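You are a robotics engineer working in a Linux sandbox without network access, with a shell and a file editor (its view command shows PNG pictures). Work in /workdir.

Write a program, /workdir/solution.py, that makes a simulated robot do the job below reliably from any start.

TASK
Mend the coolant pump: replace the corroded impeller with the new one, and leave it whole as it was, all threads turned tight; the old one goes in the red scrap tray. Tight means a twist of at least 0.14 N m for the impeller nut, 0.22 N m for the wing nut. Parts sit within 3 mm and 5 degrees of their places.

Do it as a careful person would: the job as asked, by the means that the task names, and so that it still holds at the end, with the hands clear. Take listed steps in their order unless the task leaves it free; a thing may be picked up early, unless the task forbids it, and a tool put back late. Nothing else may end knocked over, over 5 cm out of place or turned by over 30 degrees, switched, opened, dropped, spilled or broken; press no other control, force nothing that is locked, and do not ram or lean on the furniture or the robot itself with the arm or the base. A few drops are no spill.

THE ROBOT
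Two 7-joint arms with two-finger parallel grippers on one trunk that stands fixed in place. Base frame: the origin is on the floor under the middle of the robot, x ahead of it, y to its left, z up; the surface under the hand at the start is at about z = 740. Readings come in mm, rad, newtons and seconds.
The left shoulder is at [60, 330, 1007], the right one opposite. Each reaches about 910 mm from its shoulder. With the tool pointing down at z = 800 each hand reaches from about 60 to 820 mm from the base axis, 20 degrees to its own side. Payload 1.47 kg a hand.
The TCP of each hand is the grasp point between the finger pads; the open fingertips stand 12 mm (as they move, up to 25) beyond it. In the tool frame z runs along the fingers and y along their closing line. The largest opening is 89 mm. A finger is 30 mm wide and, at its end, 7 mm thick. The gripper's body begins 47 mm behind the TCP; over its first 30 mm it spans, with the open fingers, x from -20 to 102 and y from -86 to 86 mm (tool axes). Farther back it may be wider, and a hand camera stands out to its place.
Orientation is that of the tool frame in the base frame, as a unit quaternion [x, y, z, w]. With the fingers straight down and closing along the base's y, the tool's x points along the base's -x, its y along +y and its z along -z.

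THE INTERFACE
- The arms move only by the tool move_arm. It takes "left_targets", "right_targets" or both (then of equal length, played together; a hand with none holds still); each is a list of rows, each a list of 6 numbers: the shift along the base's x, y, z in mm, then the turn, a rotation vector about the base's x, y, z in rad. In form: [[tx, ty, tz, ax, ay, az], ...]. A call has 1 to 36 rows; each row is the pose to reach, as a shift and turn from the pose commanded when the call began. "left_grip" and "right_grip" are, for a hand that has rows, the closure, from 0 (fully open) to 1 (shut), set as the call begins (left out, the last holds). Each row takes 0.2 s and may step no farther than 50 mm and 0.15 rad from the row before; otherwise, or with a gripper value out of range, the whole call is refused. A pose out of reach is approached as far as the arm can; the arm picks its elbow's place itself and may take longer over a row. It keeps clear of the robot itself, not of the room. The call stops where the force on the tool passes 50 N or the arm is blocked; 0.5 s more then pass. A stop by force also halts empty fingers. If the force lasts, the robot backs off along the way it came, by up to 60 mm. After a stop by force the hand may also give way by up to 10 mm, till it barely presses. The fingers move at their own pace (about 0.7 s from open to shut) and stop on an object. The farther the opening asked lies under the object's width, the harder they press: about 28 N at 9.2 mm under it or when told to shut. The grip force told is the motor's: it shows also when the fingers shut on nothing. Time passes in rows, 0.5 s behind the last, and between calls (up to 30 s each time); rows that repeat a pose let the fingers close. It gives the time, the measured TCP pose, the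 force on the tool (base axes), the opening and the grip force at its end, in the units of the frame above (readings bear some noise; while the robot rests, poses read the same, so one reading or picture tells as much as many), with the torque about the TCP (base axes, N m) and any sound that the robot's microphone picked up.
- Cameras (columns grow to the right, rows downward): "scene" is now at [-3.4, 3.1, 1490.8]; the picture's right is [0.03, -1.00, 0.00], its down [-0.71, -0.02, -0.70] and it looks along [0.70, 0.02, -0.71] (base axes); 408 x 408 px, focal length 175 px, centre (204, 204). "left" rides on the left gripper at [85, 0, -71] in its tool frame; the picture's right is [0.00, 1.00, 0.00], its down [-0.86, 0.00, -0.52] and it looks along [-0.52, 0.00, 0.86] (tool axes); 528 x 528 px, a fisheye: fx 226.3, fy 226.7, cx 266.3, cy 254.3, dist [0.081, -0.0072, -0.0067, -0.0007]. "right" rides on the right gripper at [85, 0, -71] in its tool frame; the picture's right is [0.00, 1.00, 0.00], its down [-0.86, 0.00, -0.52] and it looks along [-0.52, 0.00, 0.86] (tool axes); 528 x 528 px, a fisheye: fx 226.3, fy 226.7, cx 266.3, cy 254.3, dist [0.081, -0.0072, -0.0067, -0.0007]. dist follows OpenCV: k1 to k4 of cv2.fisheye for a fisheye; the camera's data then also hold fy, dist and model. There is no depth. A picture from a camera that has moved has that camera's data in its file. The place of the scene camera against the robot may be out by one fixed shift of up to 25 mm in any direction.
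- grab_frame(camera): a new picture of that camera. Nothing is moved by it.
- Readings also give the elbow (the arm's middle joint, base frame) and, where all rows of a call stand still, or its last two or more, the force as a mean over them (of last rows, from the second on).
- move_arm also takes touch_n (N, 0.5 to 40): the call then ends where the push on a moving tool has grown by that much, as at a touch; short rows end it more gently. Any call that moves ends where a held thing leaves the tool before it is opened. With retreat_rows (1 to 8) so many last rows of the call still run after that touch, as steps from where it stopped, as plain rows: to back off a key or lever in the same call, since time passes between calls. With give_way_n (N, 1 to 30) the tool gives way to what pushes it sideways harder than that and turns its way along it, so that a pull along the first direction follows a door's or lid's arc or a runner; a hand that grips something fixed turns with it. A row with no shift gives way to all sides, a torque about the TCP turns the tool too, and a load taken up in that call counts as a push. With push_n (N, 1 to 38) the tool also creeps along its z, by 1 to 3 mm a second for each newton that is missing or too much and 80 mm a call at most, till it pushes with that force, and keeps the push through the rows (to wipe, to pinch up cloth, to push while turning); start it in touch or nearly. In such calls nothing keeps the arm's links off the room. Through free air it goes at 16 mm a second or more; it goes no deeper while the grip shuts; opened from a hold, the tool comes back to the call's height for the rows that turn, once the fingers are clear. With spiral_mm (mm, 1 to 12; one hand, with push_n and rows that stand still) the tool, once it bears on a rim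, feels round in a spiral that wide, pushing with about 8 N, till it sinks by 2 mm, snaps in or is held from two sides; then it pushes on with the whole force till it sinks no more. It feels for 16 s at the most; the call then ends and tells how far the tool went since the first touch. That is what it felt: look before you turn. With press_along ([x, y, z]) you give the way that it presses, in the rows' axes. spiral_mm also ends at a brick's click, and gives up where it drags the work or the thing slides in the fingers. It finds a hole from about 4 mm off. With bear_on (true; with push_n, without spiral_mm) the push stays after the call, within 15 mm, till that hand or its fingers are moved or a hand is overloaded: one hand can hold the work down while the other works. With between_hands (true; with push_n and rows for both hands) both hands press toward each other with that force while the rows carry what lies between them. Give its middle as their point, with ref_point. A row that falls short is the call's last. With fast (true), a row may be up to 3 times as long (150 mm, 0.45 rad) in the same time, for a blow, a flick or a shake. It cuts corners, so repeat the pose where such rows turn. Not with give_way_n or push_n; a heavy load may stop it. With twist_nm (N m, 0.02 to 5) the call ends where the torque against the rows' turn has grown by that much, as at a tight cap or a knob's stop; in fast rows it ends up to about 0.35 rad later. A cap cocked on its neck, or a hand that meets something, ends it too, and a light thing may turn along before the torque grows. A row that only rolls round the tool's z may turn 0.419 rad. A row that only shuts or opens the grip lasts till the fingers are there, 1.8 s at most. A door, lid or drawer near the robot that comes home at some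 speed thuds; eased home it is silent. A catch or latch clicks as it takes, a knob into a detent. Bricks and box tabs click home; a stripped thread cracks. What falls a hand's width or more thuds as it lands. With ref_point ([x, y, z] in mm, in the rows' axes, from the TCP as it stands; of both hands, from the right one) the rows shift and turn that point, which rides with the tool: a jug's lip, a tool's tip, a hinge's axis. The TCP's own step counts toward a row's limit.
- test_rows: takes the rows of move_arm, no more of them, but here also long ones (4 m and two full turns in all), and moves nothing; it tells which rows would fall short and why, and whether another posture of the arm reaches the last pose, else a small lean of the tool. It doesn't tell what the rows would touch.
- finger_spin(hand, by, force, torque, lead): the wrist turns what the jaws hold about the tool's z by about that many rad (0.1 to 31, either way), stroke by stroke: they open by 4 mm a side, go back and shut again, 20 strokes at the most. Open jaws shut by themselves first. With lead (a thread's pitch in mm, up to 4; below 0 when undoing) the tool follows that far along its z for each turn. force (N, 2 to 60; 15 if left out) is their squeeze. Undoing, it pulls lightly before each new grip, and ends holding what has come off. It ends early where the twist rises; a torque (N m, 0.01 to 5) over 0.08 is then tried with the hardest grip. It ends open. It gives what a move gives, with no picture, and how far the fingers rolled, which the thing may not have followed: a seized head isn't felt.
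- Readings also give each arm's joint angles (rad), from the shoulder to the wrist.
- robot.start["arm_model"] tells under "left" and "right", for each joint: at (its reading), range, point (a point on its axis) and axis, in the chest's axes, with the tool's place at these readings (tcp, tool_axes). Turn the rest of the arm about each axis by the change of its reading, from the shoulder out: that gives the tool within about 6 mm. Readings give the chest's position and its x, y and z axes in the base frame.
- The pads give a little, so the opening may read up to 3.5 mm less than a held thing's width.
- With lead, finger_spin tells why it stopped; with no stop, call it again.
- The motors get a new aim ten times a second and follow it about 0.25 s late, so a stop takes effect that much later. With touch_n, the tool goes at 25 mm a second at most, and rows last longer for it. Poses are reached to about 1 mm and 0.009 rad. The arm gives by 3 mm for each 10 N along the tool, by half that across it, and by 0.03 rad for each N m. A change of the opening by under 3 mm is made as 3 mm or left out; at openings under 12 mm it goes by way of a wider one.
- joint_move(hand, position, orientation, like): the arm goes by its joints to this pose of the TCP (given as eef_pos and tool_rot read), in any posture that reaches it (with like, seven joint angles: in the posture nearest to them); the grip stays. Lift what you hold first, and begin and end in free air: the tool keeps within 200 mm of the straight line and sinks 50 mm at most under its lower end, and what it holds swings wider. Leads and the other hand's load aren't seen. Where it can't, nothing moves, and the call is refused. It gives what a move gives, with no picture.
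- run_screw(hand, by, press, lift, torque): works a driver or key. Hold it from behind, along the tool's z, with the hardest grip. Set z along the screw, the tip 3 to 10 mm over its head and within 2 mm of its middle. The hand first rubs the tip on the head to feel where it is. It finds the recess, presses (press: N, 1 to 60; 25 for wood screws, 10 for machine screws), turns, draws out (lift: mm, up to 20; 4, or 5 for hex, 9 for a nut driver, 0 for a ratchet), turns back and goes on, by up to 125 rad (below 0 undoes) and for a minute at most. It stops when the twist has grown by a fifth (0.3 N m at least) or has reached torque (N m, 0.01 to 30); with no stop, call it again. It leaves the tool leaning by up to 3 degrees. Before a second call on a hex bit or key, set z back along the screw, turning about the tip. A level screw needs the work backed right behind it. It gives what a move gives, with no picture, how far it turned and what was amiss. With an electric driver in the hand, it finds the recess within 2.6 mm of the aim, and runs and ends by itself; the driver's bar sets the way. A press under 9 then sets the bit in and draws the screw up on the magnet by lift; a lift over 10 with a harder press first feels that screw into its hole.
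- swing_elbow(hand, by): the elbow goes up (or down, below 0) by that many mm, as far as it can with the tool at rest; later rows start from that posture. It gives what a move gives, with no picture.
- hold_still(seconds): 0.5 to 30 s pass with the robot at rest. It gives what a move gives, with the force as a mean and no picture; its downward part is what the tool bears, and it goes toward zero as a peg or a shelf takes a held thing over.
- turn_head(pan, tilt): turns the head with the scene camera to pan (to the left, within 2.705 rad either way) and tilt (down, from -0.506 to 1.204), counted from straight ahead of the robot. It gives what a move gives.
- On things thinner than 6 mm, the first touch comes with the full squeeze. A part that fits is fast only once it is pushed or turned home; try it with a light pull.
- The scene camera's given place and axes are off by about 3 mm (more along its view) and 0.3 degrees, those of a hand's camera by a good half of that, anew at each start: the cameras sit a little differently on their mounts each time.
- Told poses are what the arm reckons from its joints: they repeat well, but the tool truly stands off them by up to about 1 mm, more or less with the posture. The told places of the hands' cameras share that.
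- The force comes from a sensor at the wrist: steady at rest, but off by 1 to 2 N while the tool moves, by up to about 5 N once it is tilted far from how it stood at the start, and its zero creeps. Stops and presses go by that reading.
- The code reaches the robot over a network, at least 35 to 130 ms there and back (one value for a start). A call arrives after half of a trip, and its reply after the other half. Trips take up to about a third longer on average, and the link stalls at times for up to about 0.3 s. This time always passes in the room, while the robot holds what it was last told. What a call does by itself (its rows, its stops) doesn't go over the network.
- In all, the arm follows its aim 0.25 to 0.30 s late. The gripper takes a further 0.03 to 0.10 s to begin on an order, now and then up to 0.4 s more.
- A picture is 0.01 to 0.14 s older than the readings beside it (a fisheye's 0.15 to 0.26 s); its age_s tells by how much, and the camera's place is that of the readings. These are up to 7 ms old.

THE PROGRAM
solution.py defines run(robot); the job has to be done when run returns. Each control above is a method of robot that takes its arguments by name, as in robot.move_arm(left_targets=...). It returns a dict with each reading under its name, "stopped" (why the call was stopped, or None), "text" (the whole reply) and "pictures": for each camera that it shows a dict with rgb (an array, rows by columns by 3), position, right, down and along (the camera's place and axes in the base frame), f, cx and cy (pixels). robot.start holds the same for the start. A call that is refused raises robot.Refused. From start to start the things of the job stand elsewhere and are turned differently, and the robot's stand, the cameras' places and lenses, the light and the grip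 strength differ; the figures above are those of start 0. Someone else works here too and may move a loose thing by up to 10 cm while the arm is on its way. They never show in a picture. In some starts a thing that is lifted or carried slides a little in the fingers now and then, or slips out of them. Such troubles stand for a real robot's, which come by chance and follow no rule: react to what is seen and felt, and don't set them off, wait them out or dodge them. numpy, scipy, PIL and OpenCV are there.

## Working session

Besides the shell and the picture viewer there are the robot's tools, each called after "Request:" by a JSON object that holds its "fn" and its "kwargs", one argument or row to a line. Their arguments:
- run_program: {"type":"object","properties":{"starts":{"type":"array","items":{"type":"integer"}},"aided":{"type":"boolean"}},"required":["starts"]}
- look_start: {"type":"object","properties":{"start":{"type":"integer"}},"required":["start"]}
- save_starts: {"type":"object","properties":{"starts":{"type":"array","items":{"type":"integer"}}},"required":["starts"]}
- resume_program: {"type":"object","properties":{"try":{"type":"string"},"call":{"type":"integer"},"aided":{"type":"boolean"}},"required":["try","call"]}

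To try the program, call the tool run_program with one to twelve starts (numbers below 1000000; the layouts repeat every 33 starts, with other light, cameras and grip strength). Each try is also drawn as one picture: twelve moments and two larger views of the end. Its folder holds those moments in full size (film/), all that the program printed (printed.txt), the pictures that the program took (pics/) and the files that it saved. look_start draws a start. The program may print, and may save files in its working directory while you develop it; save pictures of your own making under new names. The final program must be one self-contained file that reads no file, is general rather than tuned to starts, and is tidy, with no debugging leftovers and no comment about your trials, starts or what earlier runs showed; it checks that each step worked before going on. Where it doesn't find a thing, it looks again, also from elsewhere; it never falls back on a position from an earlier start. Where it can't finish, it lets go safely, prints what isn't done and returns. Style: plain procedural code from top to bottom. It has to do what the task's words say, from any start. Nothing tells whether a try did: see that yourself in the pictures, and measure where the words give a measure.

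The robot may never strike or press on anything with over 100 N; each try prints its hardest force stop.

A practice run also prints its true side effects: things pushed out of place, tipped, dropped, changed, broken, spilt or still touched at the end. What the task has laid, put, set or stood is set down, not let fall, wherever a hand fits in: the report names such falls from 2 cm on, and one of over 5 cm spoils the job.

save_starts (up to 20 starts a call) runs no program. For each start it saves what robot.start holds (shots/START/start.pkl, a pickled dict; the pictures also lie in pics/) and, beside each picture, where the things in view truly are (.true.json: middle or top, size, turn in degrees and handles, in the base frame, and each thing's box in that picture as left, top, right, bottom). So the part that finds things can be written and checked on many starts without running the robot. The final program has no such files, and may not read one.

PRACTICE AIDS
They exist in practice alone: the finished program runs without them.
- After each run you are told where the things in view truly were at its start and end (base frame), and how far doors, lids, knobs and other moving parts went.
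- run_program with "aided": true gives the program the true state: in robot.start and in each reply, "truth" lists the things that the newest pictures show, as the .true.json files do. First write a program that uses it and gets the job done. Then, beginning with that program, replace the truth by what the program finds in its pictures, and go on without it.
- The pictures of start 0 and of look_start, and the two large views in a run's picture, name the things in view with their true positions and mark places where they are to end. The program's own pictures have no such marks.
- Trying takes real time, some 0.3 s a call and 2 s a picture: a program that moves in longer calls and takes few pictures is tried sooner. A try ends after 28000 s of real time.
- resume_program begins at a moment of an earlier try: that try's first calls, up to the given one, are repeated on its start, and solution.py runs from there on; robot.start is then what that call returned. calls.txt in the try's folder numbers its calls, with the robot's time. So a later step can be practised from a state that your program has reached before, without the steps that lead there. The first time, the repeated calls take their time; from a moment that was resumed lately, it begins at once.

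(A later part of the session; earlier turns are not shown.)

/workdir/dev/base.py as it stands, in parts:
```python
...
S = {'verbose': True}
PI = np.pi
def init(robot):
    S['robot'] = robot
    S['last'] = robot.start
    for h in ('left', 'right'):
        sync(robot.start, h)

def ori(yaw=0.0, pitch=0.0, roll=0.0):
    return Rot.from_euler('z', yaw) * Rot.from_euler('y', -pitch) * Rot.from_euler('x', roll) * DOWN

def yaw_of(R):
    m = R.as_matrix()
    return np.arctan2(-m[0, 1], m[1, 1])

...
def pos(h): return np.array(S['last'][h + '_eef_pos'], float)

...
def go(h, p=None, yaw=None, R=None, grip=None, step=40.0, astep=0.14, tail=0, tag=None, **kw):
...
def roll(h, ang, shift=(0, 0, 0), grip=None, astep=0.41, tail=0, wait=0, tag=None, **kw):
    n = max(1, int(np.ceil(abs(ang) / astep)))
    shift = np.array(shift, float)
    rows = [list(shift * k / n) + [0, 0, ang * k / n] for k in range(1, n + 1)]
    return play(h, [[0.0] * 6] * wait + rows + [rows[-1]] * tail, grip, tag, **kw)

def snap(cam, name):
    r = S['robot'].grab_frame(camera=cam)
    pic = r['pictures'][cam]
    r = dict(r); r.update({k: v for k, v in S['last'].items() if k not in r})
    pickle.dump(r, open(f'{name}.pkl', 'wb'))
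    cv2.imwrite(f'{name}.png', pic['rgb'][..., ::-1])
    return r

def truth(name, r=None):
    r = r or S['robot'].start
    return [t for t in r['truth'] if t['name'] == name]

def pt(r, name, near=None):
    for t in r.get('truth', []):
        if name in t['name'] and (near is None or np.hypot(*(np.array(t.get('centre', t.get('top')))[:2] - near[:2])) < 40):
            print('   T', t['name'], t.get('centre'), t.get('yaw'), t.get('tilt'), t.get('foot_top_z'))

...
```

```bash
cd /workdir; d=$(ls -d runs/* | tail -1); head -26 $d/printed.txt | cut -c1-125; tail -1 $d/calls.txt
```

```text
off[3, 0] t395 p(587.3 -99.5 876.0) yaw-1.574 lean0.003 F(-1.5 0.5 -0.2) M(-0.10 -0.03 0.00) gap18.7/28 j7-1.11 stopped in ro
   T new impeller [587.0, -100.0, 849.0] -175.0 0 [837.0, 862.0]
off[2, 0] t400 p(586.3 -98.7 875.2) yaw-1.574 lean0.003 F(-1.7 0.1 -0.4) M(-0.05 -0.10 0.00) gap18.7/28 j7-1.10 stopped in ro
   T new impeller [586.0, -100.0, 848.0] -175.0 0 [836.0, 861.0]
off[0, -2] t405 p(585.4 -99.4 874.7) yaw-1.571 lean0.004 F(0.0 3.0 -0.2) M(0.03 -0.13 0.01) gap18.7/28 j7-1.11 stopped in row
   T new impeller [585.0, -100.0, 848.0] -175.0 0 [835.0, 861.0]
off[-1.3, 0] t409 p(584.6 -98.8 873.6) yaw-1.574 lean0.007 F(2.8 0.8 -1.5) M(-0.01 -0.17 0.00) gap18.7/28 j7-1.10 stopped in 
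   T new impeller [585.0, -100.0, 847.0] -175.0 1 [834.0, 860.0]
centre t410 p(584.7 -98.7 873.6) yaw-1.574 lean0.003 F(1.0 0.5 -1.9) M(-0.02 -0.12 0.01) gap18.7/28 j7-1.10 
push t411 p(584.8 -98.7 873.6) yaw-1.574 lean0.003 F(-1.1 -0.3 1.5) M(-0.05 -0.04 0.01) gap18.7/28 j7-1.10 
   T new impeller [585.0, -100.0, 847.0] -175.0 1 [834.0, 860.0]
push t412 p(585.3 -98.5 872.5) yaw-1.574 lean0.003 F(-1.4 0.0 3.5) M(-0.07 -0.11 0.01) gap18.7/28 j7-1.10 
   T new impeller [585.0, -100.0, 846.0] -175.0 1 [833.0, 859.0]
push t413 p(585.3 -98.5 872.5) yaw-1.574 lean0.003 F(-3.1 -0.8 5.6) M(-0.09 -0.06 0.01) gap18.7/28 j7-1.10 
   T new impeller [585.0, -100.0, 846.0] -175.0 1 [833.0, 859.0]
twist t415 p(585.4 -99.6 866.7) yaw1.711 lean0.004 F(-1.9 -1.0 5.1) M(-0.10 -0.12 0.04) gap18.7/28 j71.74 
   T new impeller [585.0, -99.0, 840.0] 14.0 1 [827.0, 853.0]
twist t417 p(585.3 -98.9 861.8) yaw-1.576 lean0.007 F(-1.5 -0.3 4.9) M(-0.06 -0.12 -0.03) gap18.7/28 j7-1.09 
   T new impeller [585.0, -100.0, 835.0] -174.0 1 [822.0, 848.0]
twist t420 p(585.4 -99.8 856.6) yaw1.715 lean0.002 F(-1.2 -0.6 5.1) M(-0.16 -0.09 0.05) gap18.7/28 j71.73 
   T new impeller [585.0, -100.0, 830.0] 15.0 0 [817.0, 843.0]
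twist t422 p(585.4 -98.8 851.6) yaw-1.574 lean0.004 F(-1.9 -0.4 4.6) M(-0.11 -0.05 -0.04) gap18.7/28 j7-1.08 
   T new impeller [585.0, -100.0, 825.0] -174.0 0 [812.0, 838.0]
twist t424 p(585.4 -99.9 846.7) yaw1.712 lean0.004 F(-1.2 -0.7 4.0) M(-0.12 -0.08 0.06) gap18.7/28 j71.73 
   T new impeller [585.0, -100.0, 820.0] 15.0 0 [808.0, 833.0]
twist t426 p(585.1 -98.5 842.7) yaw-1.569 lean0.004 F(-1.9 -0.2 6.3) M(-0.08 -0.05 -0.06) gap18.7/28 j7-1.08 
261 465.8 s move_arm
```

```bash
cd /workdir; grep -n -E " (43[6-9]|44[0-5])\.[0-9] s" runs/014_start2/calls.txt; cat >> dev/base.py <<'EOF'

def screw_probe(h, c, zhover, opening, name, top):
    go(h, [*c, zhover], -PI/2)
    r = go(h, [*c, zhover - 14], step=1.5, touch_n=4, tag='place'); pt(r, name, c)
    z = pos(h)[2]
    for k in range(20):
        r = roll(h, -PI, np.array([*c, z - 0.625 - (1.0 if k < 2 else 0)]) - S[h][0], astep=0.3, tag='in%d' % k, twist_nm=0.08)
        if k < 3 or r['stopped']: pt(r, name, c)
        if r['stopped']: break
        z -= 0.625
        if k == 0:
            go(h, [*c, z + 2], tag='pull'); go(h, [*c, z])
        roll(h, PI, np.array([*c, z]) - S[h][0], grip=opening, wait=1)
        go(h, grip=1.0)
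    y = yaw_of(S[h][1])
    if not (-2.5 < y < 0):
        roll(h, PI, grip=opening, wait=1)
        go(h, grip=1.0)
    for k in range(top):
        r = roll(h, -0.05 if k < 10 else -0.1, tag='tight'); pt(r, name, c)
EOF
cat > dev/e9.py <<'EOF'
def run(robot):
    init(robot)
    h = 'right'
    S[h] = [np.array([500, -290, 890.]), ori(-PI/2)]
    c = np.array([585.1, -99.4])
    go(h, [*c, 890])
    screw_probe(h, c, 872, 0.62, 'impeller nut', 14)
    go(h, grip=0.6)
    go(h, [*c, 890])
EOF
cat dev/base.py dev/e9.py > solution.py
```

```text
241:241 436.7 s move_arm
242:242 438.3 s move_arm
243:243 439.6 s move_arm
244:244 441.0 s move_arm
245:245 441.2 s grab_frame
246:246 443.8 s move_arm
247:247 444.9 s move_arm
```

Request:
{"fn": "resume_program", "kwargs": {
  "try": "runs/014_start2",
  "call": 245,
  "aided": true
}}

```text
start 2: the program ran to its end; ended at 547 s after 55 calls; force stops 0; side effects: none; picture: runs/015_start2/film.png
truly, at the start (base frame, mm): new impeller middle [632.0, -209.0, 753.0], turned -175.0 degrees; pump cover middle [585.0, -100.0, 837.0], turned -90.0 degrees; wing nut middle [585.0, -40.0, 836.0], turned -90.0 degrees; wing nut middle [585.0, -160.0, 836.0], turned -90.0 degrees; red scrap tray top [565.0, 54.0, 744.0], turned -50.0 degrees; scrap tray middle [565.0, 54.0, 752.0], turned -50.0 degrees
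truly, at the end (base frame, mm): new impeller middle [585.0, -100.0, 818.0], turned 118.0 degrees; pump cover middle [441.0, -19.0, 758.0], turned -90.0 degrees; impeller nut middle [585.0, -100.0, 837.0], turned -23.0 degrees; wing nut middle [439.0, -149.0, 750.0], turned 1.0 degrees; wing nut middle [440.0, -239.0, 750.0], turned 2.0 degrees; corroded impeller middle [565.0, 55.0, 757.0], turned -87.0 degrees; red scrap tray top [565.0, 54.0, 744.0], turned -50.0 degrees; scrap tray middle [565.0, 54.0, 752.0], turned -50.0 degrees; leaflet middle [932.0, -79.0, 873.0], turned -97.0 degrees
ded pose is now the measured one
   T impeller nut [585.0, -100.0, 837.0] -15.0 0 [830.0, 844.0]
tight t533 p(585.3 -99.0 860.1) yaw-1.752 lean0.000 F(-1.0 -0.3 0.6) M(0.01 0.03 0.11) gap19.5/28 j7-0.87 
   T impeller nut [585.0, -100.0, 837.0] -18.0 0 [830.0, 844.0]
tight t534 p(585.3 -99.0 860.1) yaw-1.802 lean0.000 F(0.1 0.7 -0.2) M(-0.07 0.01 0.15) gap19.5/28 j7-0.83 
   T impeller nut [585.0, -100.0, 837.0] -21.0 0 [830.0, 844.0]
tight t535 p(585.4 -98.9 860.1) yaw-1.855 lean0.000 F(-0.7 0.5 0.0) M(-0.10 -0.08 0.17) gap20.0/28 j7-0.78 
   T impeller nut [585.0, -100.0, 837.0] -22.0 0 [830.0, 844.0]
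tight t536 p(585.5 -98.8 860.1) yaw-1.905 lean0.000 F(-0.4 0.4 -0.4) M(-0.04 -0.06 0.17) gap20.0/28 j7-0.73 
   T impeller nut [585.0, -100.0, 837.0] -22.0 0 [830.0, 844.0]
tight t537 p(585.5 -98.8 860.1) yaw-1.958 lean0.000 F(0.1 0.8 -0.2) M(-0.08 0.01 0.13) gap20.0/28 j7-0.68 
   T impeller nut [585.0, -100.0, 837.0] -22.0 0 [830.0, 844.0]
tight t538 p(585.5 -98.9 860.1) yaw-2.006 lean0.000 F(-0.3 0.4 0.1) M(-0.06 -0.12 0.13) gap20.0/28 j7-0.64 
   T impeller nut [585.0, -100.0, 837.0] -22.0 0 [830.0, 844.0]
tight t539 p(585.6 -98.8 860.1) yaw-2.052 lean0.000 F(0.0 0.2 -0.2) M(-0.03 -0.02 0.16) gap20.0/28 j7-0.59 
   T impeller nut [585.0, -100.0, 837.0] -22.0 0 [830.0, 844.0]
tight t540 p(585.7 -98.6 860.1) yaw-2.099 lean0.000 F(0.3 0.3 -0.1) M(-0.06 -0.03 0.17) gap19.5/28 j7-0.55 
   T impeller nut [585.0, -100.0, 837.0] -22.0 0 [830.0, 844.0]
tight t540 p(585.9 -98.5 860.0) yaw-2.156 lean0.000 F(0.1 0.8 0.0) M(-0.06 -0.06 0.18) gap19.5/28 j7-0.50 
   T impeller nut [585.0, -100.0, 837.0] -22.0 0 [830.0, 844.0]
tight t541 p(585.7 -98.9 860.1) yaw-2.204 lean0.002 F(-0.2 0.3 0.0) M(-0.09 -0.05 0.20) gap19.5/28 j7-0.45 
   T impeller nut [585.0, -100.0, 837.0] -22.0 0 [830.0, 844.0]
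tight t542 p(586.0 -98.7 860.0) yaw-2.304 lean0.003 F(0.4 0.2 -0.1) M(-0.06 -0.07 0.18) gap20.0/28 j7-0.36 
   T impeller nut [585.0, -100.0, 837.0] -23.0 0 [830.0, 844.0]
tight t543 p(585.4 -99.4 860.0) yaw-2.403 lean0.004 F(0.2 0.1 0.3) M(-0.06 0.00 0.10) gap20.0/28 j7-0.27 
   T impeller nut [585.0, -100.0, 837.0] -23.0 0 [830.0, 844.0]
tight t544 p(585.5 -99.3 860.0) yaw-2.505 lean0.002 F(0.4 0.1 0.2) M(-0.10 -0.02 0.11) gap19.5/28 j7-0.17 
   T impeller nut [585.0, -100.0, 837.0] -23.0 0 [830.0, 844.0]
tight t545 p(585.5 -99.3 860.0) yaw-2.603 lean0.000 F(-0.2 0.4 -0.1) M(-0.01 -0.06 0.09) gap19.5/28 j7-0.08 
   T impeller nut [585.0, -100.0, 837.0] -23.0 0 [830.0, 844.0]
```

```bash
cd /workdir; d=$(ls -d runs/* | tail -1); head -24 $d/printed.txt | cut -c1-125; tail -1 $d/calls.txt
```

```text
place t447 p(585.2 -99.8 866.4) yaw-1.571 lean0.003 F(-0.6 0.8 0.3) M(-0.10 -0.09 -0.01) gap19.5/28 j7-1.07 stopped in row 6 
   T impeller nut [585.0, -100.0, 844.0] 165.0 0 [837.0, 851.0]
in0 t450 p(585.3 -99.2 866.0) yaw1.568 lean0.004 F(-1.0 0.0 2.9) M(-0.10 0.01 0.02) gap19.5/28 j71.90 
   T impeller nut [585.0, -100.0, 843.0] -15.0 0 [836.0, 850.0]
pull t451 p(585.3 -99.2 866.0) yaw1.568 lean0.004 F(3.7 1.8 -2.8) M(-0.11 -0.06 -0.01) gap19.5/28 j71.90 
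in1 t460 p(585.3 -100.7 865.5) yaw1.564 lean0.002 F(-2.1 -2.4 2.7) M(-0.08 -0.13 0.01) gap19.5/28 j71.91 
   T impeller nut [585.0, -100.0, 843.0] 166.0 0 [836.0, 850.0]
in2 t468 p(585.2 -99.8 865.1) yaw1.571 lean0.000 F(-0.9 -2.3 0.4) M(-0.07 -0.16 0.00) gap19.5/27 j71.91 
   T impeller nut [585.0, -100.0, 842.0] -14.0 0 [835.0, 849.0]
in3 t476 p(585.0 -100.3 864.5) yaw1.568 lean0.004 F(-0.7 -2.0 0.8) M(-0.08 -0.07 0.02) gap19.5/28 j71.92 
in4 t484 p(585.3 -99.9 863.8) yaw1.568 lean0.002 F(-0.6 -1.9 0.1) M(-0.10 -0.14 0.02) gap19.5/28 j71.91 
in5 t491 p(584.9 -100.3 863.6) yaw1.568 lean0.004 F(-1.1 -1.9 0.7) M(-0.10 -0.13 0.02) gap19.5/28 j71.92 
in6 t499 p(585.1 -99.6 862.6) yaw1.568 lean0.002 F(-1.3 -1.8 0.4) M(-0.10 -0.06 0.03) gap19.5/28 j71.90 
in7 t507 p(585.2 -99.7 861.4) yaw1.565 lean0.004 F(-0.2 -2.1 0.4) M(-0.06 -0.05 0.02) gap19.5/28 j71.91 
in8 t514 p(585.1 -100.0 861.0) yaw1.571 lean0.002 F(-0.5 -2.0 0.5) M(-0.05 -0.04 -0.02) gap19.5/28 j71.91 
in9 t521 p(585.2 -100.2 861.1) yaw1.569 lean0.002 F(-1.1 -1.1 1.0) M(-0.15 -0.15 -0.01) gap19.5/28 j71.90 
in10 t528 p(585.1 -100.0 860.5) yaw1.571 lean0.003 F(-0.4 -1.7 0.8) M(-0.08 -0.15 -0.02) gap19.5/28 j71.91 
in11 t532 p(585.3 -99.0 860.1) yaw-1.708 lean0.002 F(-0.8 0.8 0.5) M(-0.16 -0.07 0.00) gap19.5/28 j7-0.92 stopped in row 2 (r
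   T impeller nut [585.0, -100.0, 837.0] -15.0 0 [830.0, 844.0]
tight t533 p(585.3 -99.0 860.1) yaw-1.752 lean0.000 F(-1.0 -0.3 0.6) M(0.01 0.03 0.11) gap19.5/28 j7-0.87 
   T impeller nut [585.0, -100.0, 837.0] -18.0 0 [830.0, 844.0]
tight t534 p(585.3 -99.0 860.1) yaw-1.802 lean0.000 F(0.1 0.7 -0.2) M(-0.07 0.01 0.15) gap19.5/28 j7-0.83 
   T impeller nut [585.0, -100.0, 837.0] -21.0 0 [830.0, 844.0]
tight t535 p(585.4 -98.9 860.1) yaw-1.855 lean0.000 F(-0.7 0.5 0.0) M(-0.10 -0.08 0.17) gap20.0/28 j7-0.78 
300 546.5 s move_arm
```

```bash
cd /workdir; cat > dev/e10.py <<'EOF'
def run(robot):
    init(robot)
    h = 'right'
    c = np.array([585.1, -99.4])
    S[h] = [np.array([*c, 890.]), ori(yaw_of(S[h][1]))]
    go(h, [441, -19, 890], 0.0, grip=0.35)
    go(h, [440.5, -18.8, 778])
    go(h, grip=1.0, tag='grip')
    go(h, [440.5, -18.8, 900]); 
    go(h, [*c, 900]); r = snap(h, 'cover_held'); pt(r, 'cover')
    for off, yw in [([3, 0], 0), ([0, 2], 0), ([-2, 0], 0), ([0, 0], 0.03), ([1.2, 0], 0), ([0, 0], 0)]:
        go(h, [*(c + off), 880], yw)
        r = go(h, [*(c + off), 852], step=2, touch_n=5, tag='off%s' % off); pt(r, 'cover')
        if off != [0, 0] or yw: go(h, [*(c + off), 880], step=4, touch_n=10)
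    go(h, grip=0.35)
    r = go(h, [*c, 900]); pt(r, 'cover')
    go(h, [440, -239.2, 900], -PI/2, grip=0.45)
    go(h, [440, -239.2, 767])
    go(h, grip=1.0, tag='grip')
    go(h, [440, -239.2, 900]); snap(h, 'wing_held')
    c = np.array([585.3, -159.5])
    go(h, [*c, 900])
    screw_probe(h, c, 869, 0.45, 'wing nut', 16)
    go(h, grip=0.45)
    go(h, [*c, 890])
EOF
cat dev/base.py dev/e10.py > solution.py
```

```text
(no output)
```

Request:
{"fn": "resume_program", "kwargs": {
  "try": "runs/015_start2",
  "call": 300,
  "aided": true
}}

```text
start 2: the program ran to its end; ended at 705 s after 85 calls; force stops 0; side effects: none; picture: runs/016_start2/film.png
truly, at the start (base frame, mm): new impeller middle [632.0, -209.0, 753.0], turned -175.0 degrees; pump cover middle [585.0, -100.0, 837.0], turned -90.0 degrees; wing nut middle [585.0, -40.0, 836.0], turned -90.0 degrees; wing nut middle [585.0, -160.0, 836.0], turned -90.0 degrees; red scrap tray top [565.0, 54.0, 744.0], turned -50.0 degrees; scrap tray middle [565.0, 54.0, 752.0], turned -50.0 degrees
truly, at the end (base frame, mm): new impeller middle [585.0, -100.0, 818.0], turned 118.0 degrees; pump cover middle [585.0, -99.0, 837.0], turned -90.0 degrees; impeller nut middle [585.0, -100.0, 837.0], turned -23.0 degrees; wing nut middle [439.0, -149.0, 750.0], turned 1.0 degrees; wing nut middle [585.0, -160.0, 837.0], turned -42.0 degrees; corroded impeller middle [565.0, 55.0, 757.0], turned -87.0 degrees; red scrap tray top [565.0, 54.0, 744.0], turned -50.0 degrees; scrap tray middle [565.0, 54.0, 752.0], turned -50.0 degrees; leaflet middle [932.0, -79.0, 873.0], turned -97.0 degrees
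9.6 854.4) yaw-1.335 lean0.003 F(-0.3 1.0 0.1) M(-0.08 -0.02 0.03) gap35.6/28 j7-1.37 
   T wing nut [585.0, -160.0, 837.0] 15.0 0 [827.0, 847.0]
tight t691 p(585.2 -159.6 854.4) yaw-1.387 lean0.003 F(-0.1 0.2 0.1) M(-0.02 0.00 0.04) gap35.6/28 j7-1.32 
   T wing nut [585.0, -160.0, 837.0] 12.0 0 [827.0, 847.0]
tight t692 p(585.2 -159.6 854.4) yaw-1.434 lean0.002 F(0.0 0.5 -0.1) M(-0.11 0.00 0.03) gap35.6/28 j7-1.27 
   T wing nut [585.0, -160.0, 837.0] 9.0 0 [827.0, 847.0]
tight t693 p(585.2 -159.6 854.4) yaw-1.485 lean0.002 F(-0.6 0.1 0.0) M(-0.05 -0.09 0.04) gap35.6/28 j7-1.23 
   T wing nut [585.0, -160.0, 837.0] 6.0 0 [827.0, 847.0]
tight t694 p(585.2 -159.6 854.4) yaw-1.531 lean0.002 F(-0.2 0.8 -0.1) M(-0.07 -0.02 0.04) gap35.6/28 j7-1.18 
   T wing nut [585.0, -160.0, 837.0] 4.0 0 [827.0, 847.0]
tight t695 p(585.2 -159.6 854.4) yaw-1.585 lean0.002 F(-0.2 0.8 -0.2) M(-0.08 -0.02 0.04) gap35.6/27 j7-1.13 
   T wing nut [585.0, -160.0, 837.0] 1.0 0 [827.0, 847.0]
tight t696 p(585.2 -159.6 854.4) yaw-1.627 lean0.002 F(0.1 0.7 -0.1) M(-0.13 -0.01 0.03) gap35.6/28 j7-1.09 
   T wing nut [585.0, -160.0, 837.0] -2.0 0 [827.0, 847.0]
tight t696 p(585.2 -159.6 854.4) yaw-1.681 lean0.002 F(0.2 0.4 0.2) M(-0.06 0.03 0.03) gap35.6/28 j7-1.04 
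   T wing nut [585.0, -160.0, 837.0] -5.0 0 [827.0, 847.0]
tight t697 p(585.2 -159.6 854.4) yaw-1.735 lean0.002 F(-0.5 1.0 0.1) M(-0.10 -0.07 0.03) gap35.6/28 j7-0.99 
   T wing nut [585.0, -160.0, 837.0] -8.0 0 [827.0, 847.0]
tight t698 p(585.2 -159.6 854.3) yaw-1.829 lean0.002 F(-0.1 0.4 0.1) M(-0.08 -0.04 0.02) gap35.6/28 j7-0.90 
   T wing nut [585.0, -160.0, 837.0] -13.0 0 [827.0, 847.0]
tight t699 p(585.1 -159.6 854.3) yaw-1.936 lean0.002 F(-0.2 0.9 0.1) M(-0.07 -0.03 0.03) gap35.6/28 j7-0.80 
   T wing nut [585.0, -160.0, 837.0] -19.0 0 [827.0, 847.0]
tight t700 p(585.1 -159.6 854.3) yaw-2.032 lean0.002 F(-0.2 0.0 -0.1) M(0.02 -0.05 0.02) gap35.6/28 j7-0.71 
   T wing nut [585.0, -160.0, 837.0] -25.0 0 [827.0, 847.0]
tight t701 p(585.1 -159.6 854.3) yaw-2.131 lean0.002 F(-0.3 0.7 -0.1) M(-0.07 -0.04 0.02) gap35.6/28 j7-0.62 
   T wing nut [585.0, -160.0, 837.0] -31.0 0 [827.0, 847.0]
tight t702 p(585.1 -159.6 854.3) yaw-2.235 lean0.000 F(-0.4 0.1 -0.1) M(-0.02 -0.08 0.04) gap35.6/28 j7-0.52 
   T wing nut [585.0, -160.0, 837.0] -37.0 0 [827.0, 847.0]
tight t702 p(585.1 -159.6 854.3) yaw-2.332 lean0.000 F(-0.3 0.6 0.2) M(-0.05 -0.05 0.01) gap35.6/28 j7-0.43 
   T wing nut [585.0, -160.0, 837.0] -42.0 0 [827.0, 847.0]
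```

```bash
cd /workdir; d=$(ls -d runs/* | tail -1); head -42 $d/printed.txt | cut -c1-115; tail -1 $d/calls.txt
```

```text
grip t554 p(439.9 -19.3 777.7) yaw0.004 lean0.000 F(-0.6 0.9 0.4) M(-0.05 -0.10 -0.01) gap35.9/27 j7-2.18 
   T pump cover [587.0, -101.0, 880.0] -90.0 0 [862.0, 899.0]
off[3, 0] t560 p(587.8 -99.5 874.4) yaw0.004 lean0.000 F(-0.9 0.6 -0.8) M(-0.07 0.00 0.01) gap35.9/28 j7-2.53 stopp
   T pump cover [588.0, -100.0, 855.0] -90.0 2 [835.0, 874.0]
off[0, 2] t565 p(585.5 -98.1 869.9) yaw0.002 lean0.000 F(-0.1 -0.7 -1.1) M(-0.07 -0.04 -0.01) gap35.9/28 j7-2.52 st
   T pump cover [586.0, -98.0, 850.0] -90.0 2 [831.0, 870.0]
off[-2, 0] t571 p(583.7 -99.4 856.6) yaw0.004 lean0.006 F(0.1 0.5 0.7) M(-0.30 -0.09 -0.02) gap35.9/28 j7-2.52 stop
   T pump cover [584.0, -100.0, 837.0] -90.0 0 [819.0, 855.0]
off[0, 0] t576 p(585.2 -99.5 870.1) yaw0.032 lean0.002 F(-0.7 0.6 -1.7) M(-0.11 -0.09 0.00) gap35.9/28 j7-2.55 stop
   T pump cover [586.0, -100.0, 851.0] -89.0 1 [831.0, 870.0]
off[1.2, 0] t580 p(585.4 -99.8 868.7) yaw0.006 lean0.002 F(-0.3 0.6 -1.9) M(-0.08 -0.03 0.00) gap35.9/28 j7-2.53 st
   T pump cover [586.0, -100.0, 849.0] -90.0 2 [830.0, 868.0]
off[0, 0] t586 p(584.7 -99.0 856.4) yaw0.006 lean0.004 F(-0.3 0.5 -0.5) M(-0.01 -0.11 0.02) gap35.9/28 j7-2.52 stop
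   T pump cover [585.0, -99.0, 837.0] -90.0 0 [819.0, 855.0]
   T pump cover [585.0, -99.0, 837.0] -90.0 0 [819.0, 855.0]
grip t595 p(439.5 -239.0 766.5) yaw-1.569 lean0.002 F(-0.4 0.9 -0.2) M(-0.11 -0.05 0.01) gap35.6/28 j7-1.27 
place t602 p(585.2 -159.6 860.4) yaw-1.569 lean0.002 F(-1.6 0.9 0.3) M(-0.11 -0.15 0.03) gap35.6/28 j7-1.16 stopped
   T wing nut [585.0, -160.0, 843.0] 2.0 0 [833.0, 853.0]
in0 t606 p(585.2 -159.5 859.8) yaw1.572 lean0.003 F(-4.0 -0.2 2.1) M(-0.09 0.02 0.04) gap35.6/27 j71.82 
   T wing nut [585.0, -160.0, 843.0] -178.0 0 [833.0, 853.0]
pull t607 p(585.2 -159.5 859.9) yaw1.572 lean0.003 F(-2.3 0.7 -3.8) M(-0.06 -0.05 -0.03) gap35.6/28 j71.82 
in1 t618 p(585.5 -159.0 858.9) yaw1.574 lean0.003 F(-4.2 0.5 1.4) M(-0.01 -0.06 0.04) gap35.6/28 j71.82 
   T wing nut [585.0, -160.0, 842.0] 3.0 0 [832.0, 852.0]
in2 t626 p(585.3 -158.8 858.9) yaw1.574 lean0.004 F(-2.7 1.8 -0.3) M(0.00 -0.09 0.03) gap35.6/28 j71.82 
   T wing nut [585.0, -160.0, 842.0] -178.0 0 [831.0, 852.0]
in3 t634 p(585.3 -159.4 857.9) yaw1.571 lean0.004 F(-4.1 0.6 0.0) M(-0.06 -0.11 0.04) gap35.6/28 j71.82 
in4 t643 p(585.3 -159.4 857.7) yaw1.576 lean0.003 F(-0.6 0.6 0.0) M(-0.07 -0.05 0.01) gap35.6/28 j71.82 
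in5 t653 p(585.2 -159.7 856.7) yaw1.574 lean0.002 F(-1.3 -1.5 0.3) M(-0.06 -0.06 0.02) gap35.6/28 j71.82 
in6 t660 p(585.1 -159.5 856.4) yaw1.574 lean0.004 F(-0.2 0.8 0.2) M(-0.08 -0.01 0.02) gap35.6/28 j71.82 
in7 t669 p(585.3 -159.6 855.7) yaw1.574 lean0.000 F(-1.0 0.5 0.4) M(-0.12 -0.07 -0.01) gap35.6/28 j71.82 
in8 t677 p(585.2 -159.7 854.8) yaw1.576 lean0.002 F(-0.2 1.0 0.1) M(-0.12 -0.01 0.00) gap35.6/28 j71.82 
in9 t685 p(585.4 -160.1 854.6) yaw1.909 lean0.002 F(-0.4 0.1 0.4) M(-0.11 0.00 0.00) gap35.6/28 j71.50 stopped in r
   T wing nut [585.0, -160.0, 837.0] 21.0 0 [827.0, 847.0]
tight t690 p(585.2 -159.6 854.4) yaw-1.281 lean0.002 F(-0.5 0.5 -0.1) M(-0.07 -0.04 0.03) gap35.6/28 j7-1.42 
   T wing nut [585.0, -160.0, 837.0] 18.0 0 [827.0, 847.0]
tight t690 p(585.2 -159.6 854.4) yaw-1.335 lean0.003 F(-0.3 1.0 0.1) M(-0.08 -0.02 0.03) gap35.6/28 j7-1.37 
   T wing nut [585.0, -160.0, 837.0] 15.0 0 [827.0, 847.0]
tight t691 p(585.2 -159.6 854.4) yaw-1.387 lean0.003 F(-0.1 0.2 0.1) M(-0.02 0.00 0.04) gap35.6/28 j7-1.32 
   T wing nut [585.0, -160.0, 837.0] 12.0 0 [827.0, 847.0]
tight t692 p(585.2 -159.6 854.4) yaw-1.434 lean0.002 F(0.0 0.5 -0.1) M(-0.11 0.00 0.03) gap35.6/28 j7-1.27 
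   T wing nut [585.0, -160.0, 837.0] 9.0 0 [827.0, 847.0]
tight t693 p(585.2 -159.6 854.4) yaw-1.485 lean0.002 F(-0.6 0.1 0.0) M(-0.05 -0.09 0.04) gap35.6/28 j7-1.23 
385 704.6 s move_arm
```

```bash
cd /workdir; cat > dev/e10.py <<'EOF'
def run(robot):
    init(robot)
    h = 'right'
    c = np.array([585.3, -159.5])
    S[h] = [np.array([*c, 890.]), ori(-2.335)]
    go(h, [*c, 890.], -2.335 + PI / 2 + PI / 2)
    go(h, [*c, 854])
    go(h, grip=1.0)
    r = roll(h, -5.0, [0, 0, -1], astep=0.2, tag='in', twist_nm=0.13); pt(r, 'wing', c)
    for k in range(14):
        r = roll(h, -0.05 if k < 8 else -0.1, tag='tight'); pt(r, 'wing', c)
    go(h, grip=0.45)
    go(h, [*c, 890])
EOF
cat dev/base.py dev/e10.py > solution.py
```

```text
(no output)
```

Request:
{"fn": "resume_program", "kwargs": {
  "try": "runs/016_start2",
  "call": 385,
  "aided": true
}}

```text
start 2: the program ran to its end; ended at 731 s after 21 calls; force stops 0; side effects: none; picture: runs/017_start2/film.png
truly, at the start (base frame, mm): new impeller middle [632.0, -209.0, 753.0], turned -175.0 degrees; pump cover middle [585.0, -100.0, 837.0], turned -90.0 degrees; wing nut middle [585.0, -40.0, 836.0], turned -90.0 degrees; wing nut middle [585.0, -160.0, 836.0], turned -90.0 degrees; red scrap tray top [565.0, 54.0, 744.0], turned -50.0 degrees; scrap tray middle [565.0, 54.0, 752.0], turned -50.0 degrees
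truly, at the end (base frame, mm): new impeller middle [585.0, -100.0, 818.0], turned 118.0 degrees; pump cover middle [585.0, -99.0, 837.0], turned -90.0 degrees; impeller nut middle [585.0, -100.0, 837.0], turned -23.0 degrees; wing nut middle [439.0, -149.0, 750.0], turned 1.0 degrees; wing nut middle [585.0, -160.0, 836.0], turned 44.0 degrees; corroded impeller middle [565.0, 55.0, 757.0], turned -87.0 degrees; red scrap tray top [565.0, 54.0, 744.0], turned -50.0 degrees; scrap tray middle [565.0, 54.0, 752.0], turned -50.0 degrees; leaflet middle [932.0, -79.0, 873.0], turned -97.0 degrees
.53 stopped in row 25 (right hand): the torque grew by the amount asked; the commanded pose is now the measured on
   T wing nut [585.0, -160.0, 836.0] 33.0 0 [826.0, 846.0]
tight t718 p(585.2 -159.6 853.6) yaw2.071 lean0.004 F(1.5 1.1 0.1) M(-0.04 -0.08 0.23) gap35.6/28 j71.57 
   T wing nut [585.0, -160.0, 836.0] 31.0 0 [826.0, 846.0]
tight t719 p(585.1 -159.5 853.6) yaw2.023 lean0.004 F(0.0 0.5 0.0) M(-0.14 -0.01 0.28) gap35.6/27 j71.61 
   T wing nut [585.0, -160.0, 836.0] 28.0 0 [826.0, 846.0]
tight t720 p(585.0 -159.1 853.6) yaw1.969 lean0.004 F(-0.4 0.8 0.2) M(-0.11 -0.08 0.28) gap35.9/28 j71.66 
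   T wing nut [585.0, -160.0, 836.0] 28.0 0 [826.0, 846.0]
tight t721 p(585.0 -159.2 853.6) yaw1.923 lean0.004 F(0.5 2.5 -0.1) M(-0.12 0.01 0.29) gap35.9/28 j71.70 
   T wing nut [585.0, -160.0, 836.0] 27.0 0 [826.0, 846.0]
tight t721 p(585.3 -159.8 853.5) yaw1.867 lean0.006 F(-0.1 0.4 0.0) M(-0.07 0.00 0.24) gap35.9/28 j71.75 
   T wing nut [585.0, -160.0, 836.0] 27.0 0 [826.0, 846.0]
tight t722 p(585.2 -159.7 853.5) yaw1.816 lean0.004 F(-0.7 0.5 0.7) M(-0.12 0.06 0.16) gap35.6/28 j71.80 
   T wing nut [585.0, -160.0, 836.0] 27.0 0 [826.0, 846.0]
tight t723 p(585.3 -159.7 853.5) yaw1.771 lean0.004 F(0.0 1.0 0.1) M(-0.04 -0.22 0.14) gap35.6/28 j71.84 
   T wing nut [585.0, -160.0, 836.0] 27.0 0 [826.0, 846.0]
tight t724 p(585.3 -159.8 853.5) yaw1.714 lean0.004 F(-0.3 0.1 0.1) M(0.01 -0.11 0.07) gap35.1/28 j71.90 
   T wing nut [585.0, -160.0, 836.0] 27.0 0 [826.0, 846.0]
tight t725 p(585.3 -160.0 853.5) yaw1.613 lean0.004 F(-0.6 -0.1 0.2) M(-0.01 -0.05 -0.03) gap34.1/28 j71.99 
   T wing nut [585.0, -160.0, 836.0] 27.0 0 [826.0, 846.0]
tight t726 p(585.3 -159.7 853.5) yaw1.507 lean0.004 F(0.2 0.5 0.1) M(-0.02 -0.02 -0.14) gap32.8/28 j72.09 
   T wing nut [585.0, -160.0, 836.0] 27.0 0 [826.0, 846.0]
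tight t727 p(585.2 -160.1 853.5) yaw1.407 lean0.004 F(-0.5 0.4 -0.3) M(-0.02 -0.06 -0.23) gap31.2/28 j72.18 
   T wing nut [585.0, -160.0, 836.0] 27.0 0 [826.0, 846.0]
tight t727 p(585.1 -160.2 853.5) yaw1.310 lean0.006 F(-1.3 -1.2 0.2) M(-0.07 -0.11 -0.03) gap16.1/28 j72.27 
   T wing nut [585.0, -160.0, 836.0] 56.0 0 [826.0, 846.0]
tight t728 p(585.1 -160.1 853.5) yaw1.215 lean0.004 F(-1.4 -2.6 -0.1) M(-0.07 -0.09 0.03) gap16.1/28 j72.36 
   T wing nut [585.0, -160.0, 836.0] 50.0 0 [826.0, 846.0]
tight t729 p(585.0 -160.0 853.5) yaw1.113 lean0.004 F(-1.6 -2.4 0.1) M(-0.01 -0.07 0.03) gap16.1/28 j72.46 
   T wing nut [585.0, -160.0, 836.0] 44.0 0 [826.0, 846.0]
```

```bash
cd /workdir; d=$(ls -d runs/* | tail -1); head -6 $d/printed.txt | cut -c1-215; tail -1 $d/calls.txt
```

```text
in t717 p(585.2 -159.6 853.7) yaw2.109 lean0.004 F(0.8 0.7 0.1) M(-0.18 0.14 -0.14) gap35.6/28 j71.53 stopped in row 25 (right hand): the torque grew by the amount asked; the commanded pose is now the measured on
   T wing nut [585.0, -160.0, 836.0] 33.0 0 [826.0, 846.0]
tight t718 p(585.2 -159.6 853.6) yaw2.071 lean0.004 F(1.5 1.1 0.1) M(-0.04 -0.08 0.23) gap35.6/28 j71.57 
   T wing nut [585.0, -160.0, 836.0] 31.0 0 [826.0, 846.0]
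tight t719 p(585.1 -159.5 853.6) yaw2.023 lean0.004 F(0.0 0.5 0.0) M(-0.14 -0.01 0.28) gap35.6/27 j71.61 
   T wing nut [585.0, -160.0, 836.0] 28.0 0 [826.0, 846.0]
406 731.4 s move_arm
```

```bash
cd /workdir; cat > dev/e11.py <<'EOF'
def run(robot):
    init(robot)
    c = np.array(truth('pump cover')[0]['centre'])[:2]
    h, o, s = ('right', 'left', -1) if c[1] <= 0 else ('left', 'right', 1)
    go(o, [330, -s * 380, 1020], R=ori(-s * 0.3))
    go(h, [*c, 960], R=ori(s * 0.3))
    for k, (yw, z, d) in enumerate([(0.2, 895, 30), (PI / 2, 895, 0), (PI, 895, 0), (1.5 * PI, 895, 30)]):
        go(h, [c[0], c[1], z], s * yw, tail=2); snap(h, 'cal%d' % k)
    go(h, [*c, 895], s * PI, grip=0.4)
    go(h, [*c, 857], step=20)
    r = go(h, grip=1.0)
    M = []
    for k in range(8):
        r = roll(h, -0.04); M.append(r[h + '_moment'][2])
    print('GRIP', r[h + '_finger_force'], r[h + '_finger_gap'], M, r[h + '_joint angles'], r[h + '_elbow'])
    go(h, grip=0.45)
    go(h, [*c, 895])
    w = c + [0, s * 60]
    go(h, [*w, 885], s * PI / 2, grip=0.45); snap(h, 'wing0')
    go(h, [*w, 853], step=20)
    go(h, grip=1.0); snap(h, 'wing1')
    M = []
    for k in range(12):
        r = roll(h, -0.06); M.append(r[h + '_moment'][2])
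        if M[-1] > 0.6: break
    print('WING', r[h + '_finger_force'], r[h + '_finger_gap'], M, r['text'].count('sound'))
    pt(r, 'wing', w)
    go(h, grip=0.45)
    go(h, [*w, 900])
EOF
cat dev/base.py dev/e11.py > solution.py
```

```text
(no output)
```

Request:
{"fn": "run_program", "kwargs": {
  "starts": [1,7,14,19,37,44,60,75],
  "aided": true
}}

```text
start 1: the program ran to its end; ended at 47 s after 47 calls; force stops 0; side effects: none; picture: runs/018_start1/film.png
truly, at the start (base frame, mm): new impeller middle [680.0, -156.0, 753.0], turned -177.0 degrees; pump cover middle [585.0, 50.0, 837.0], turned -90.0 degrees; impeller nut middle [585.0, 50.0, 837.0], turned -90.0 degrees; wing nut middle [585.0, 110.0, 836.0], turned -90.0 degrees; wing nut middle [585.0, -10.0, 836.0], turned -90.0 degrees; red scrap tray top [583.0, 196.0, 744.0], turned 159.0 degrees; scrap tray middle [583.0, 196.0, 752.0], turned 159.0 degrees
truly, at the end (base frame, mm): new impeller middle [680.0, -156.0, 753.0], turned -177.0 degrees; pump cover middle [585.0, 50.0, 837.0], turned -90.0 degrees; impeller nut middle [585.0, 50.0, 837.0], turned -90.0 degrees; wing nut middle [585.0, 110.0, 836.0], turned -108.0 degrees; wing nut middle [585.0, -10.0, 836.0], turned -90.0 degrees; corroded impeller middle [585.0, 50.0, 817.0], turned -90.0 degrees; red scrap tray top [583.0, 196.0, 744.0], turned 159.0 degrees; scrap tray middle [583.0, 196.0, 752.0], turned 159.0 degrees; leaflet middle [849.0, 144.0, 873.0], turned -97.0 degrees
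GRIP 27.7 35.6 [0.33, 0.23, 0.21, 0.19, 0.37, 0.51, 0.46, 0.41] [0.981, 0.618, -0.613, 1.628, 0.398, 1.026, -0.059] [199.0, 176.8, 1221.0]
WING 28.2 16.4 [0.13, 0.11, 0.13, 0.16, 0.18, 0.17, 0.3, 0.33, 0.31, 0.34, 0.52, 0.66] 0
   T wing nut [585.0, 110.0, 836.0] -108.0 0 [826.0, 846.0]

start 7: the program ran to its end; ended at 47 s after 47 calls; force stops 0; side effects: none; picture: runs/018_start7/film.png
truly, at the start (base frame, mm): new impeller middle [696.0, -188.0, 753.0], turned -115.0 degrees; pump cover middle [685.0, -50.0, 837.0], turned -90.0 degrees; wing nut middle [685.0, 10.0, 836.0], turned -90.0 degrees; wing nut middle [685.0, -110.0, 836.0], turned -90.0 degrees; red scrap tray top [724.0, 101.0, 744.0], turned 53.0 degrees
truly, at the end (base frame, mm): new impeller middle [696.0, -188.0, 753.0], turned -115.0 degrees; pump cover middle [685.0, -50.0, 837.0], turned -90.0 degrees; impeller nut middle [685.0, -50.0, 837.0], turned -90.0 degrees; wing nut middle [685.0, 10.0, 836.0], turned -90.0 degrees; wing nut middle [685.0, -110.0, 836.0], turned -108.0 degrees; red scrap tray top [724.0, 101.0, 744.0], turned 53.0 degrees; scrap tray middle [724.0, 101.0, 752.0], turned 53.0 degrees; leaflet middle [1032.0, -101.0, 873.0], turned -81.0 degrees
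GRIP 27.2 35.6 [0.21, 0.25, 0.21, 0.16, 0.36, 0.49, 0.47, 0.41] [0.873, 1.107, -0.981, 0.988, 0.853, 1.4, 0.396] [270.1, -147.0, 1111.9]
WING 28.1 16.3 [0.13, 0.06, 0.11, 0.13, 0.17, 0.13, 0.25, 0.27, 0.36, 0.41, 0.44, 0.5] 0
   T wing nut [685.0, -110.0, 836.0] -108.0 0 [826.0, 846.0]

start 14: the program ran to its end; ended at 46 s after 47 calls; force stops 0; side effects: none; picture: runs/018_start14/film.png
truly, at the start (base frame, mm): new impeller middle [498.0, 170.0, 753.0], turned 148.0 degrees; pump cover middle [585.0, 100.0, 837.0], turned -90.0 degrees; wing nut middle [585.0, 160.0, 836.0], turned -90.0 degrees; wing nut middle [585.0, 40.0, 836.0], turned -90.0 degrees; red scrap tray top [670.0, 330.0, 744.0], turned -90.0 degrees; scrap tray middle [670.0, 330.0, 752.0], turned -90.0 degrees
truly, at the end (base frame, mm): new impeller middle [498.0, 170.0, 753.0], turned 148.0 degrees; pump cover middle [585.0, 100.0, 837.0], turned -90.0 degrees; impeller nut middle [585.0, 100.0, 837.0], turned -90.0 degrees; wing nut middle [585.0, 160.0, 836.0], turned -108.0 degrees; wing nut middle [585.0, 40.0, 836.0], turned -90.0 degrees; corroded impeller middle [585.0, 100.0, 817.0], turned -90.0 degrees; red scrap tray top [670.0, 330.0, 744.0], turned -90.0 degrees; scrap tray middle [670.0, 330.0, 752.0], turned -90.0 degrees; leaflet middle [904.0, 234.0, 873.0], turned -83.0 degrees
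GRIP 27.7 35.6 [0.32, 0.25, 0.16, 0.16, 0.42, 0.51, 0.46, 0.35] [2.667, -0.853, -1.969, 1.696, -0.846, 1.197, 0.614] [290.1, 394.0, 1183.9]
WING 27.3 16.4 [0.09, 0.09, 0.16, 0.17, 0.11, 0.2, 0.29, 0.33, 0.43, 0.33, 0.44, 0.59] 0
   T wing nut [585.0, 160.0, 836.0] -108.0 0 [826.0, 846.0]

start 19: the program ran to its end; ended at 47 s after 47 calls; force stops 0; side effects: none; picture: runs/018_start19/film.png
truly, at the start (base frame, mm): new impeller middle [515.0, 45.0, 753.0], turned 8.0 degrees; pump cover middle [685.0, 50.0, 837.0], turned -90.0 degrees; wing nut middle [685.0, 110.0, 836.0], turned -90.0 degrees; wing nut middle [685.0, -10.0, 836.0], turned -90.0 degrees; red scrap tray top [770.0, 280.0, 744.0], turned -90.0 degrees
truly, at the end (base frame, mm): new impeller middle [515.0, 45.0, 753.0], turned 8.0 degrees; pump cover middle [685.0, 50.0, 837.0], turned -90.0 degrees; impeller nut middle [685.0, 50.0, 837.0], turned -90.0 degrees; wing nut middle [685.0, 110.0, 836.0], turned -108.0 degrees; wing nut middle [685.0, -10.0, 836.0], turned -90.0 degrees; corroded impeller middle [685.0, 50.0, 817.0], turned -90.0 degrees; red scrap tray top [770.0, 280.0, 744.0], turned -90.0 degrees; scrap tray middle [770.0, 280.0, 752.0], turned -90.0 degrees; leaflet middle [1045.0, 38.0, 873.0], turned -93.0 degrees
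GRIP 28.3 35.5 [0.27, 0.29, 0.1, 0.21, 0.39, 0.53, 0.47, 0.4] [0.846, 1.091, -0.92, 0.972, 0.796, 1.389, -0.194] [273.0, 152.2, 1113.9]
WING 27.5 16.5 [0.13, 0.1, 0.14, 0.16, 0.18, 0.17, 0.28, 0.32, 0.44, 0.42, 0.5, 0.56] 0
   T wing nut [685.0, 110.0, 836.0] -108.0 0 [826.0, 846.0]

start 37: the program ran to its end; ended at 46 s after 47 calls; force stops 0; side effects: none; picture: runs/018_start37/film.png
truly, at the start (base frame, mm): new impeller middle [747.0, -65.0, 753.0], turned 123.0 degrees; pump cover middle [585.0, -50.0, 837.0], turned -90.0 degrees; impeller nut middle [585.0, -50.0, 837.0], turned -90.0 degrees; wing nut middle [585.0, 10.0, 836.0], turned -90.0 degrees; wing nut middle [585.0, -110.0, 836.0], turned -90.0 degrees; red scrap tray top [670.0, 180.0, 744.0], turned -90.0 degrees
truly, at the end (base frame, mm): new impeller middle [747.0, -65.0, 753.0], turned 123.0 degrees; pump cover middle [585.0, -50.0, 837.0], turned -90.0 degrees; impeller nut middle [585.0, -50.0, 837.0], turned -90.0 degrees; wing nut middle [585.0, 10.0, 836.0], turned -90.0 degrees; wing nut middle [585.0, -110.0, 836.0], turned -108.0 degrees; red scrap tray top [670.0, 180.0, 744.0], turned -90.0 degrees; scrap tray middle [670.0, 180.0, 752.0], turned -90.0 degrees; leaflet middle [947.0, -28.0, 873.0], turned -95.0 degrees
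GRIP 28.1 35.5 [0.29, 0.26, 0.18, 0.12, 0.35, 0.48, 0.48, 0.39] [1.365, 1.051, -1.312, 1.571, 1.037, 1.349, 0.229] [163.0, -85.0, 1141.0]
WING 27.9 16.3 [0.11, 0.11, 0.13, 0.15, 0.17, 0.13, 0.21, 0.27, 0.4, 0.47, 0.41, 0.41] 0
   T wing nut [585.0, -110.0, 836.0] -108.0 0 [826.0, 846.0]

start 44: the program ran to its end; ended at 46 s after 47 calls; force stops 0; side effects: none; picture: runs/018_start44/film.png
truly, at the start (base frame, mm): new impeller middle [743.0, -124.0, 753.0], turned -89.0 degrees; pump cover middle [585.0, 50.0, 837.0], turned -90.0 degrees; wing nut middle [585.0, 110.0, 836.0], turned -90.0 degrees; wing nut middle [585.0, -10.0, 836.0], turned -90.0 degrees; red scrap tray top [670.0, 280.0, 744.0], turned -90.0 degrees
truly, at the end (base frame, mm): new impeller middle [743.0, -124.0, 753.0], turned -89.0 degrees; pump cover middle [585.0, 50.0, 837.0], turned -90.0 degrees; impeller nut middle [585.0, 50.0, 837.0], turned -90.0 degrees; wing nut middle [585.0, 110.0, 836.0], turned -108.0 degrees; wing nut middle [585.0, -10.0, 836.0], turned -90.0 degrees; corroded impeller middle [585.0, 50.0, 817.0], turned -90.0 degrees; red scrap tray top [670.0, 280.0, 744.0], turned -90.0 degrees; scrap tray middle [670.0, 280.0, 752.0], turned -90.0 degrees; leaflet middle [909.0, 67.0, 873.0], turned -87.0 degrees
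GRIP 28.1 35.7 [0.31, 0.25, 0.2, 0.19, 0.33, 0.47, 0.49, 0.39] [1.206, 0.764, -0.946, 1.609, 0.67, 1.124, -0.22] [180.1, 134.9, 1197.0]
WING 27.8 16.3 [0.14, 0.04, 0.13, 0.12, 0.16, 0.13, 0.26, 0.32, 0.39, 0.34, 0.41, 0.63] 0
   T wing nut [585.0, 110.0, 836.0] -108.0 0 [826.0, 846.0]

start 60: the program ran to its end; ended at 43 s after 47 calls; force stops 0; side effects: none; picture: runs/018_start60/film.png
truly, at the start (base frame, mm): new impeller middle [625.0, -176.0, 753.0], turned -65.0 degrees; pump cover middle [635.0, 100.0, 837.0], turned -90.0 degrees; wing nut middle [635.0, 160.0, 836.0], turned -90.0 degrees; red scrap tray top [625.0, 250.0, 744.0], turned -4.0 degrees; scrap tray middle [625.0, 250.0, 752.0], turned -4.0 degrees
truly, at the end (base frame, mm): new impeller middle [625.0, -176.0, 753.0], turned -65.0 degrees; pump cover middle [635.0, 100.0, 837.0], turned -90.0 degrees; impeller nut middle [635.0, 100.0, 837.0], turned -90.0 degrees; wing nut middle [635.0, 160.0, 836.0], turned -108.0 degrees; wing nut middle [635.0, 40.0, 836.0], turned -90.0 degrees; corroded impeller middle [635.0, 100.0, 817.0], turned -90.0 degrees; red scrap tray top [625.0, 250.0, 744.0], turned -4.0 degrees; scrap tray middle [625.0, 250.0, 752.0], turned -4.0 degrees; leaflet middle [906.0, 179.0, 873.0], turned -105.0 degrees
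GRIP 28.0 35.7 [0.3, 0.26, 0.17, 0.0, 0.36, 0.51, 0.51, 0.37] [2.773, -0.988, -1.988, 1.45, -0.915, 1.302, 0.555] [316.0, 378.0, 1150.1]
WING 27.5 16.5 [0.13, 0.09, 0.12, 0.17, 0.17, 0.13, 0.29, 0.27, 0.39, 0.37, 0.53, 0.52] 0
   T wing nut [635.0, 160.0, 836.0] -108.0 0 [826.0, 846.0]

start 75: the program ran to its end; ended at 44 s after 47 calls; force stops 0; side effects: none; picture: runs/018_start75/film.png
truly, at the start (base frame, mm): new impeller middle [508.0, 96.0, 753.0], turned -113.0 degrees; pump cover middle [585.0, 0.0, 837.0], turned -90.0 degrees; impeller nut middle [585.0, 0.0, 837.0], turned -90.0 degrees; wing nut middle [585.0, 60.0, 836.0], turned -90.0 degrees; wing nut middle [585.0, -60.0, 836.0], turned -90.0 degrees; red scrap tray top [722.0, -81.0, 744.0], turned -91.0 degrees
truly, at the end (base frame, mm): new impeller middle [508.0, 96.0, 753.0], turned -113.0 degrees; pump cover middle [585.0, 0.0, 837.0], turned -90.0 degrees; impeller nut middle [585.0, 0.0, 837.0], turned -90.0 degrees; wing nut middle [585.0, 60.0, 836.0], turned -90.0 degrees; wing nut middle [585.0, -60.0, 836.0], turned -108.0 degrees; red scrap tray top [722.0, -81.0, 744.0], turned -91.0 degrees; scrap tray middle [722.0, -81.0, 752.0], turned -91.0 degrees; leaflet middle [909.0, 40.0, 873.0], turned -90.0 degrees
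GRIP 27.7 35.6 [0.33, 0.28, 0.17, 0.21, 0.35, 0.49, 0.43, 0.4] [1.344, 1.077, -1.269, 1.435, 1.031, 1.377, 0.344] [168.9, -83.0, 1131.9]
WING 28.1 16.4 [0.13, 0.08, 0.14, 0.12, 0.16, 0.14, 0.26, 0.34, 0.42, 0.45, 0.55, 0.46] 0
   T wing nut [585.0, -60.0, 836.0] -108.0 0 [826.0, 846.0]
```

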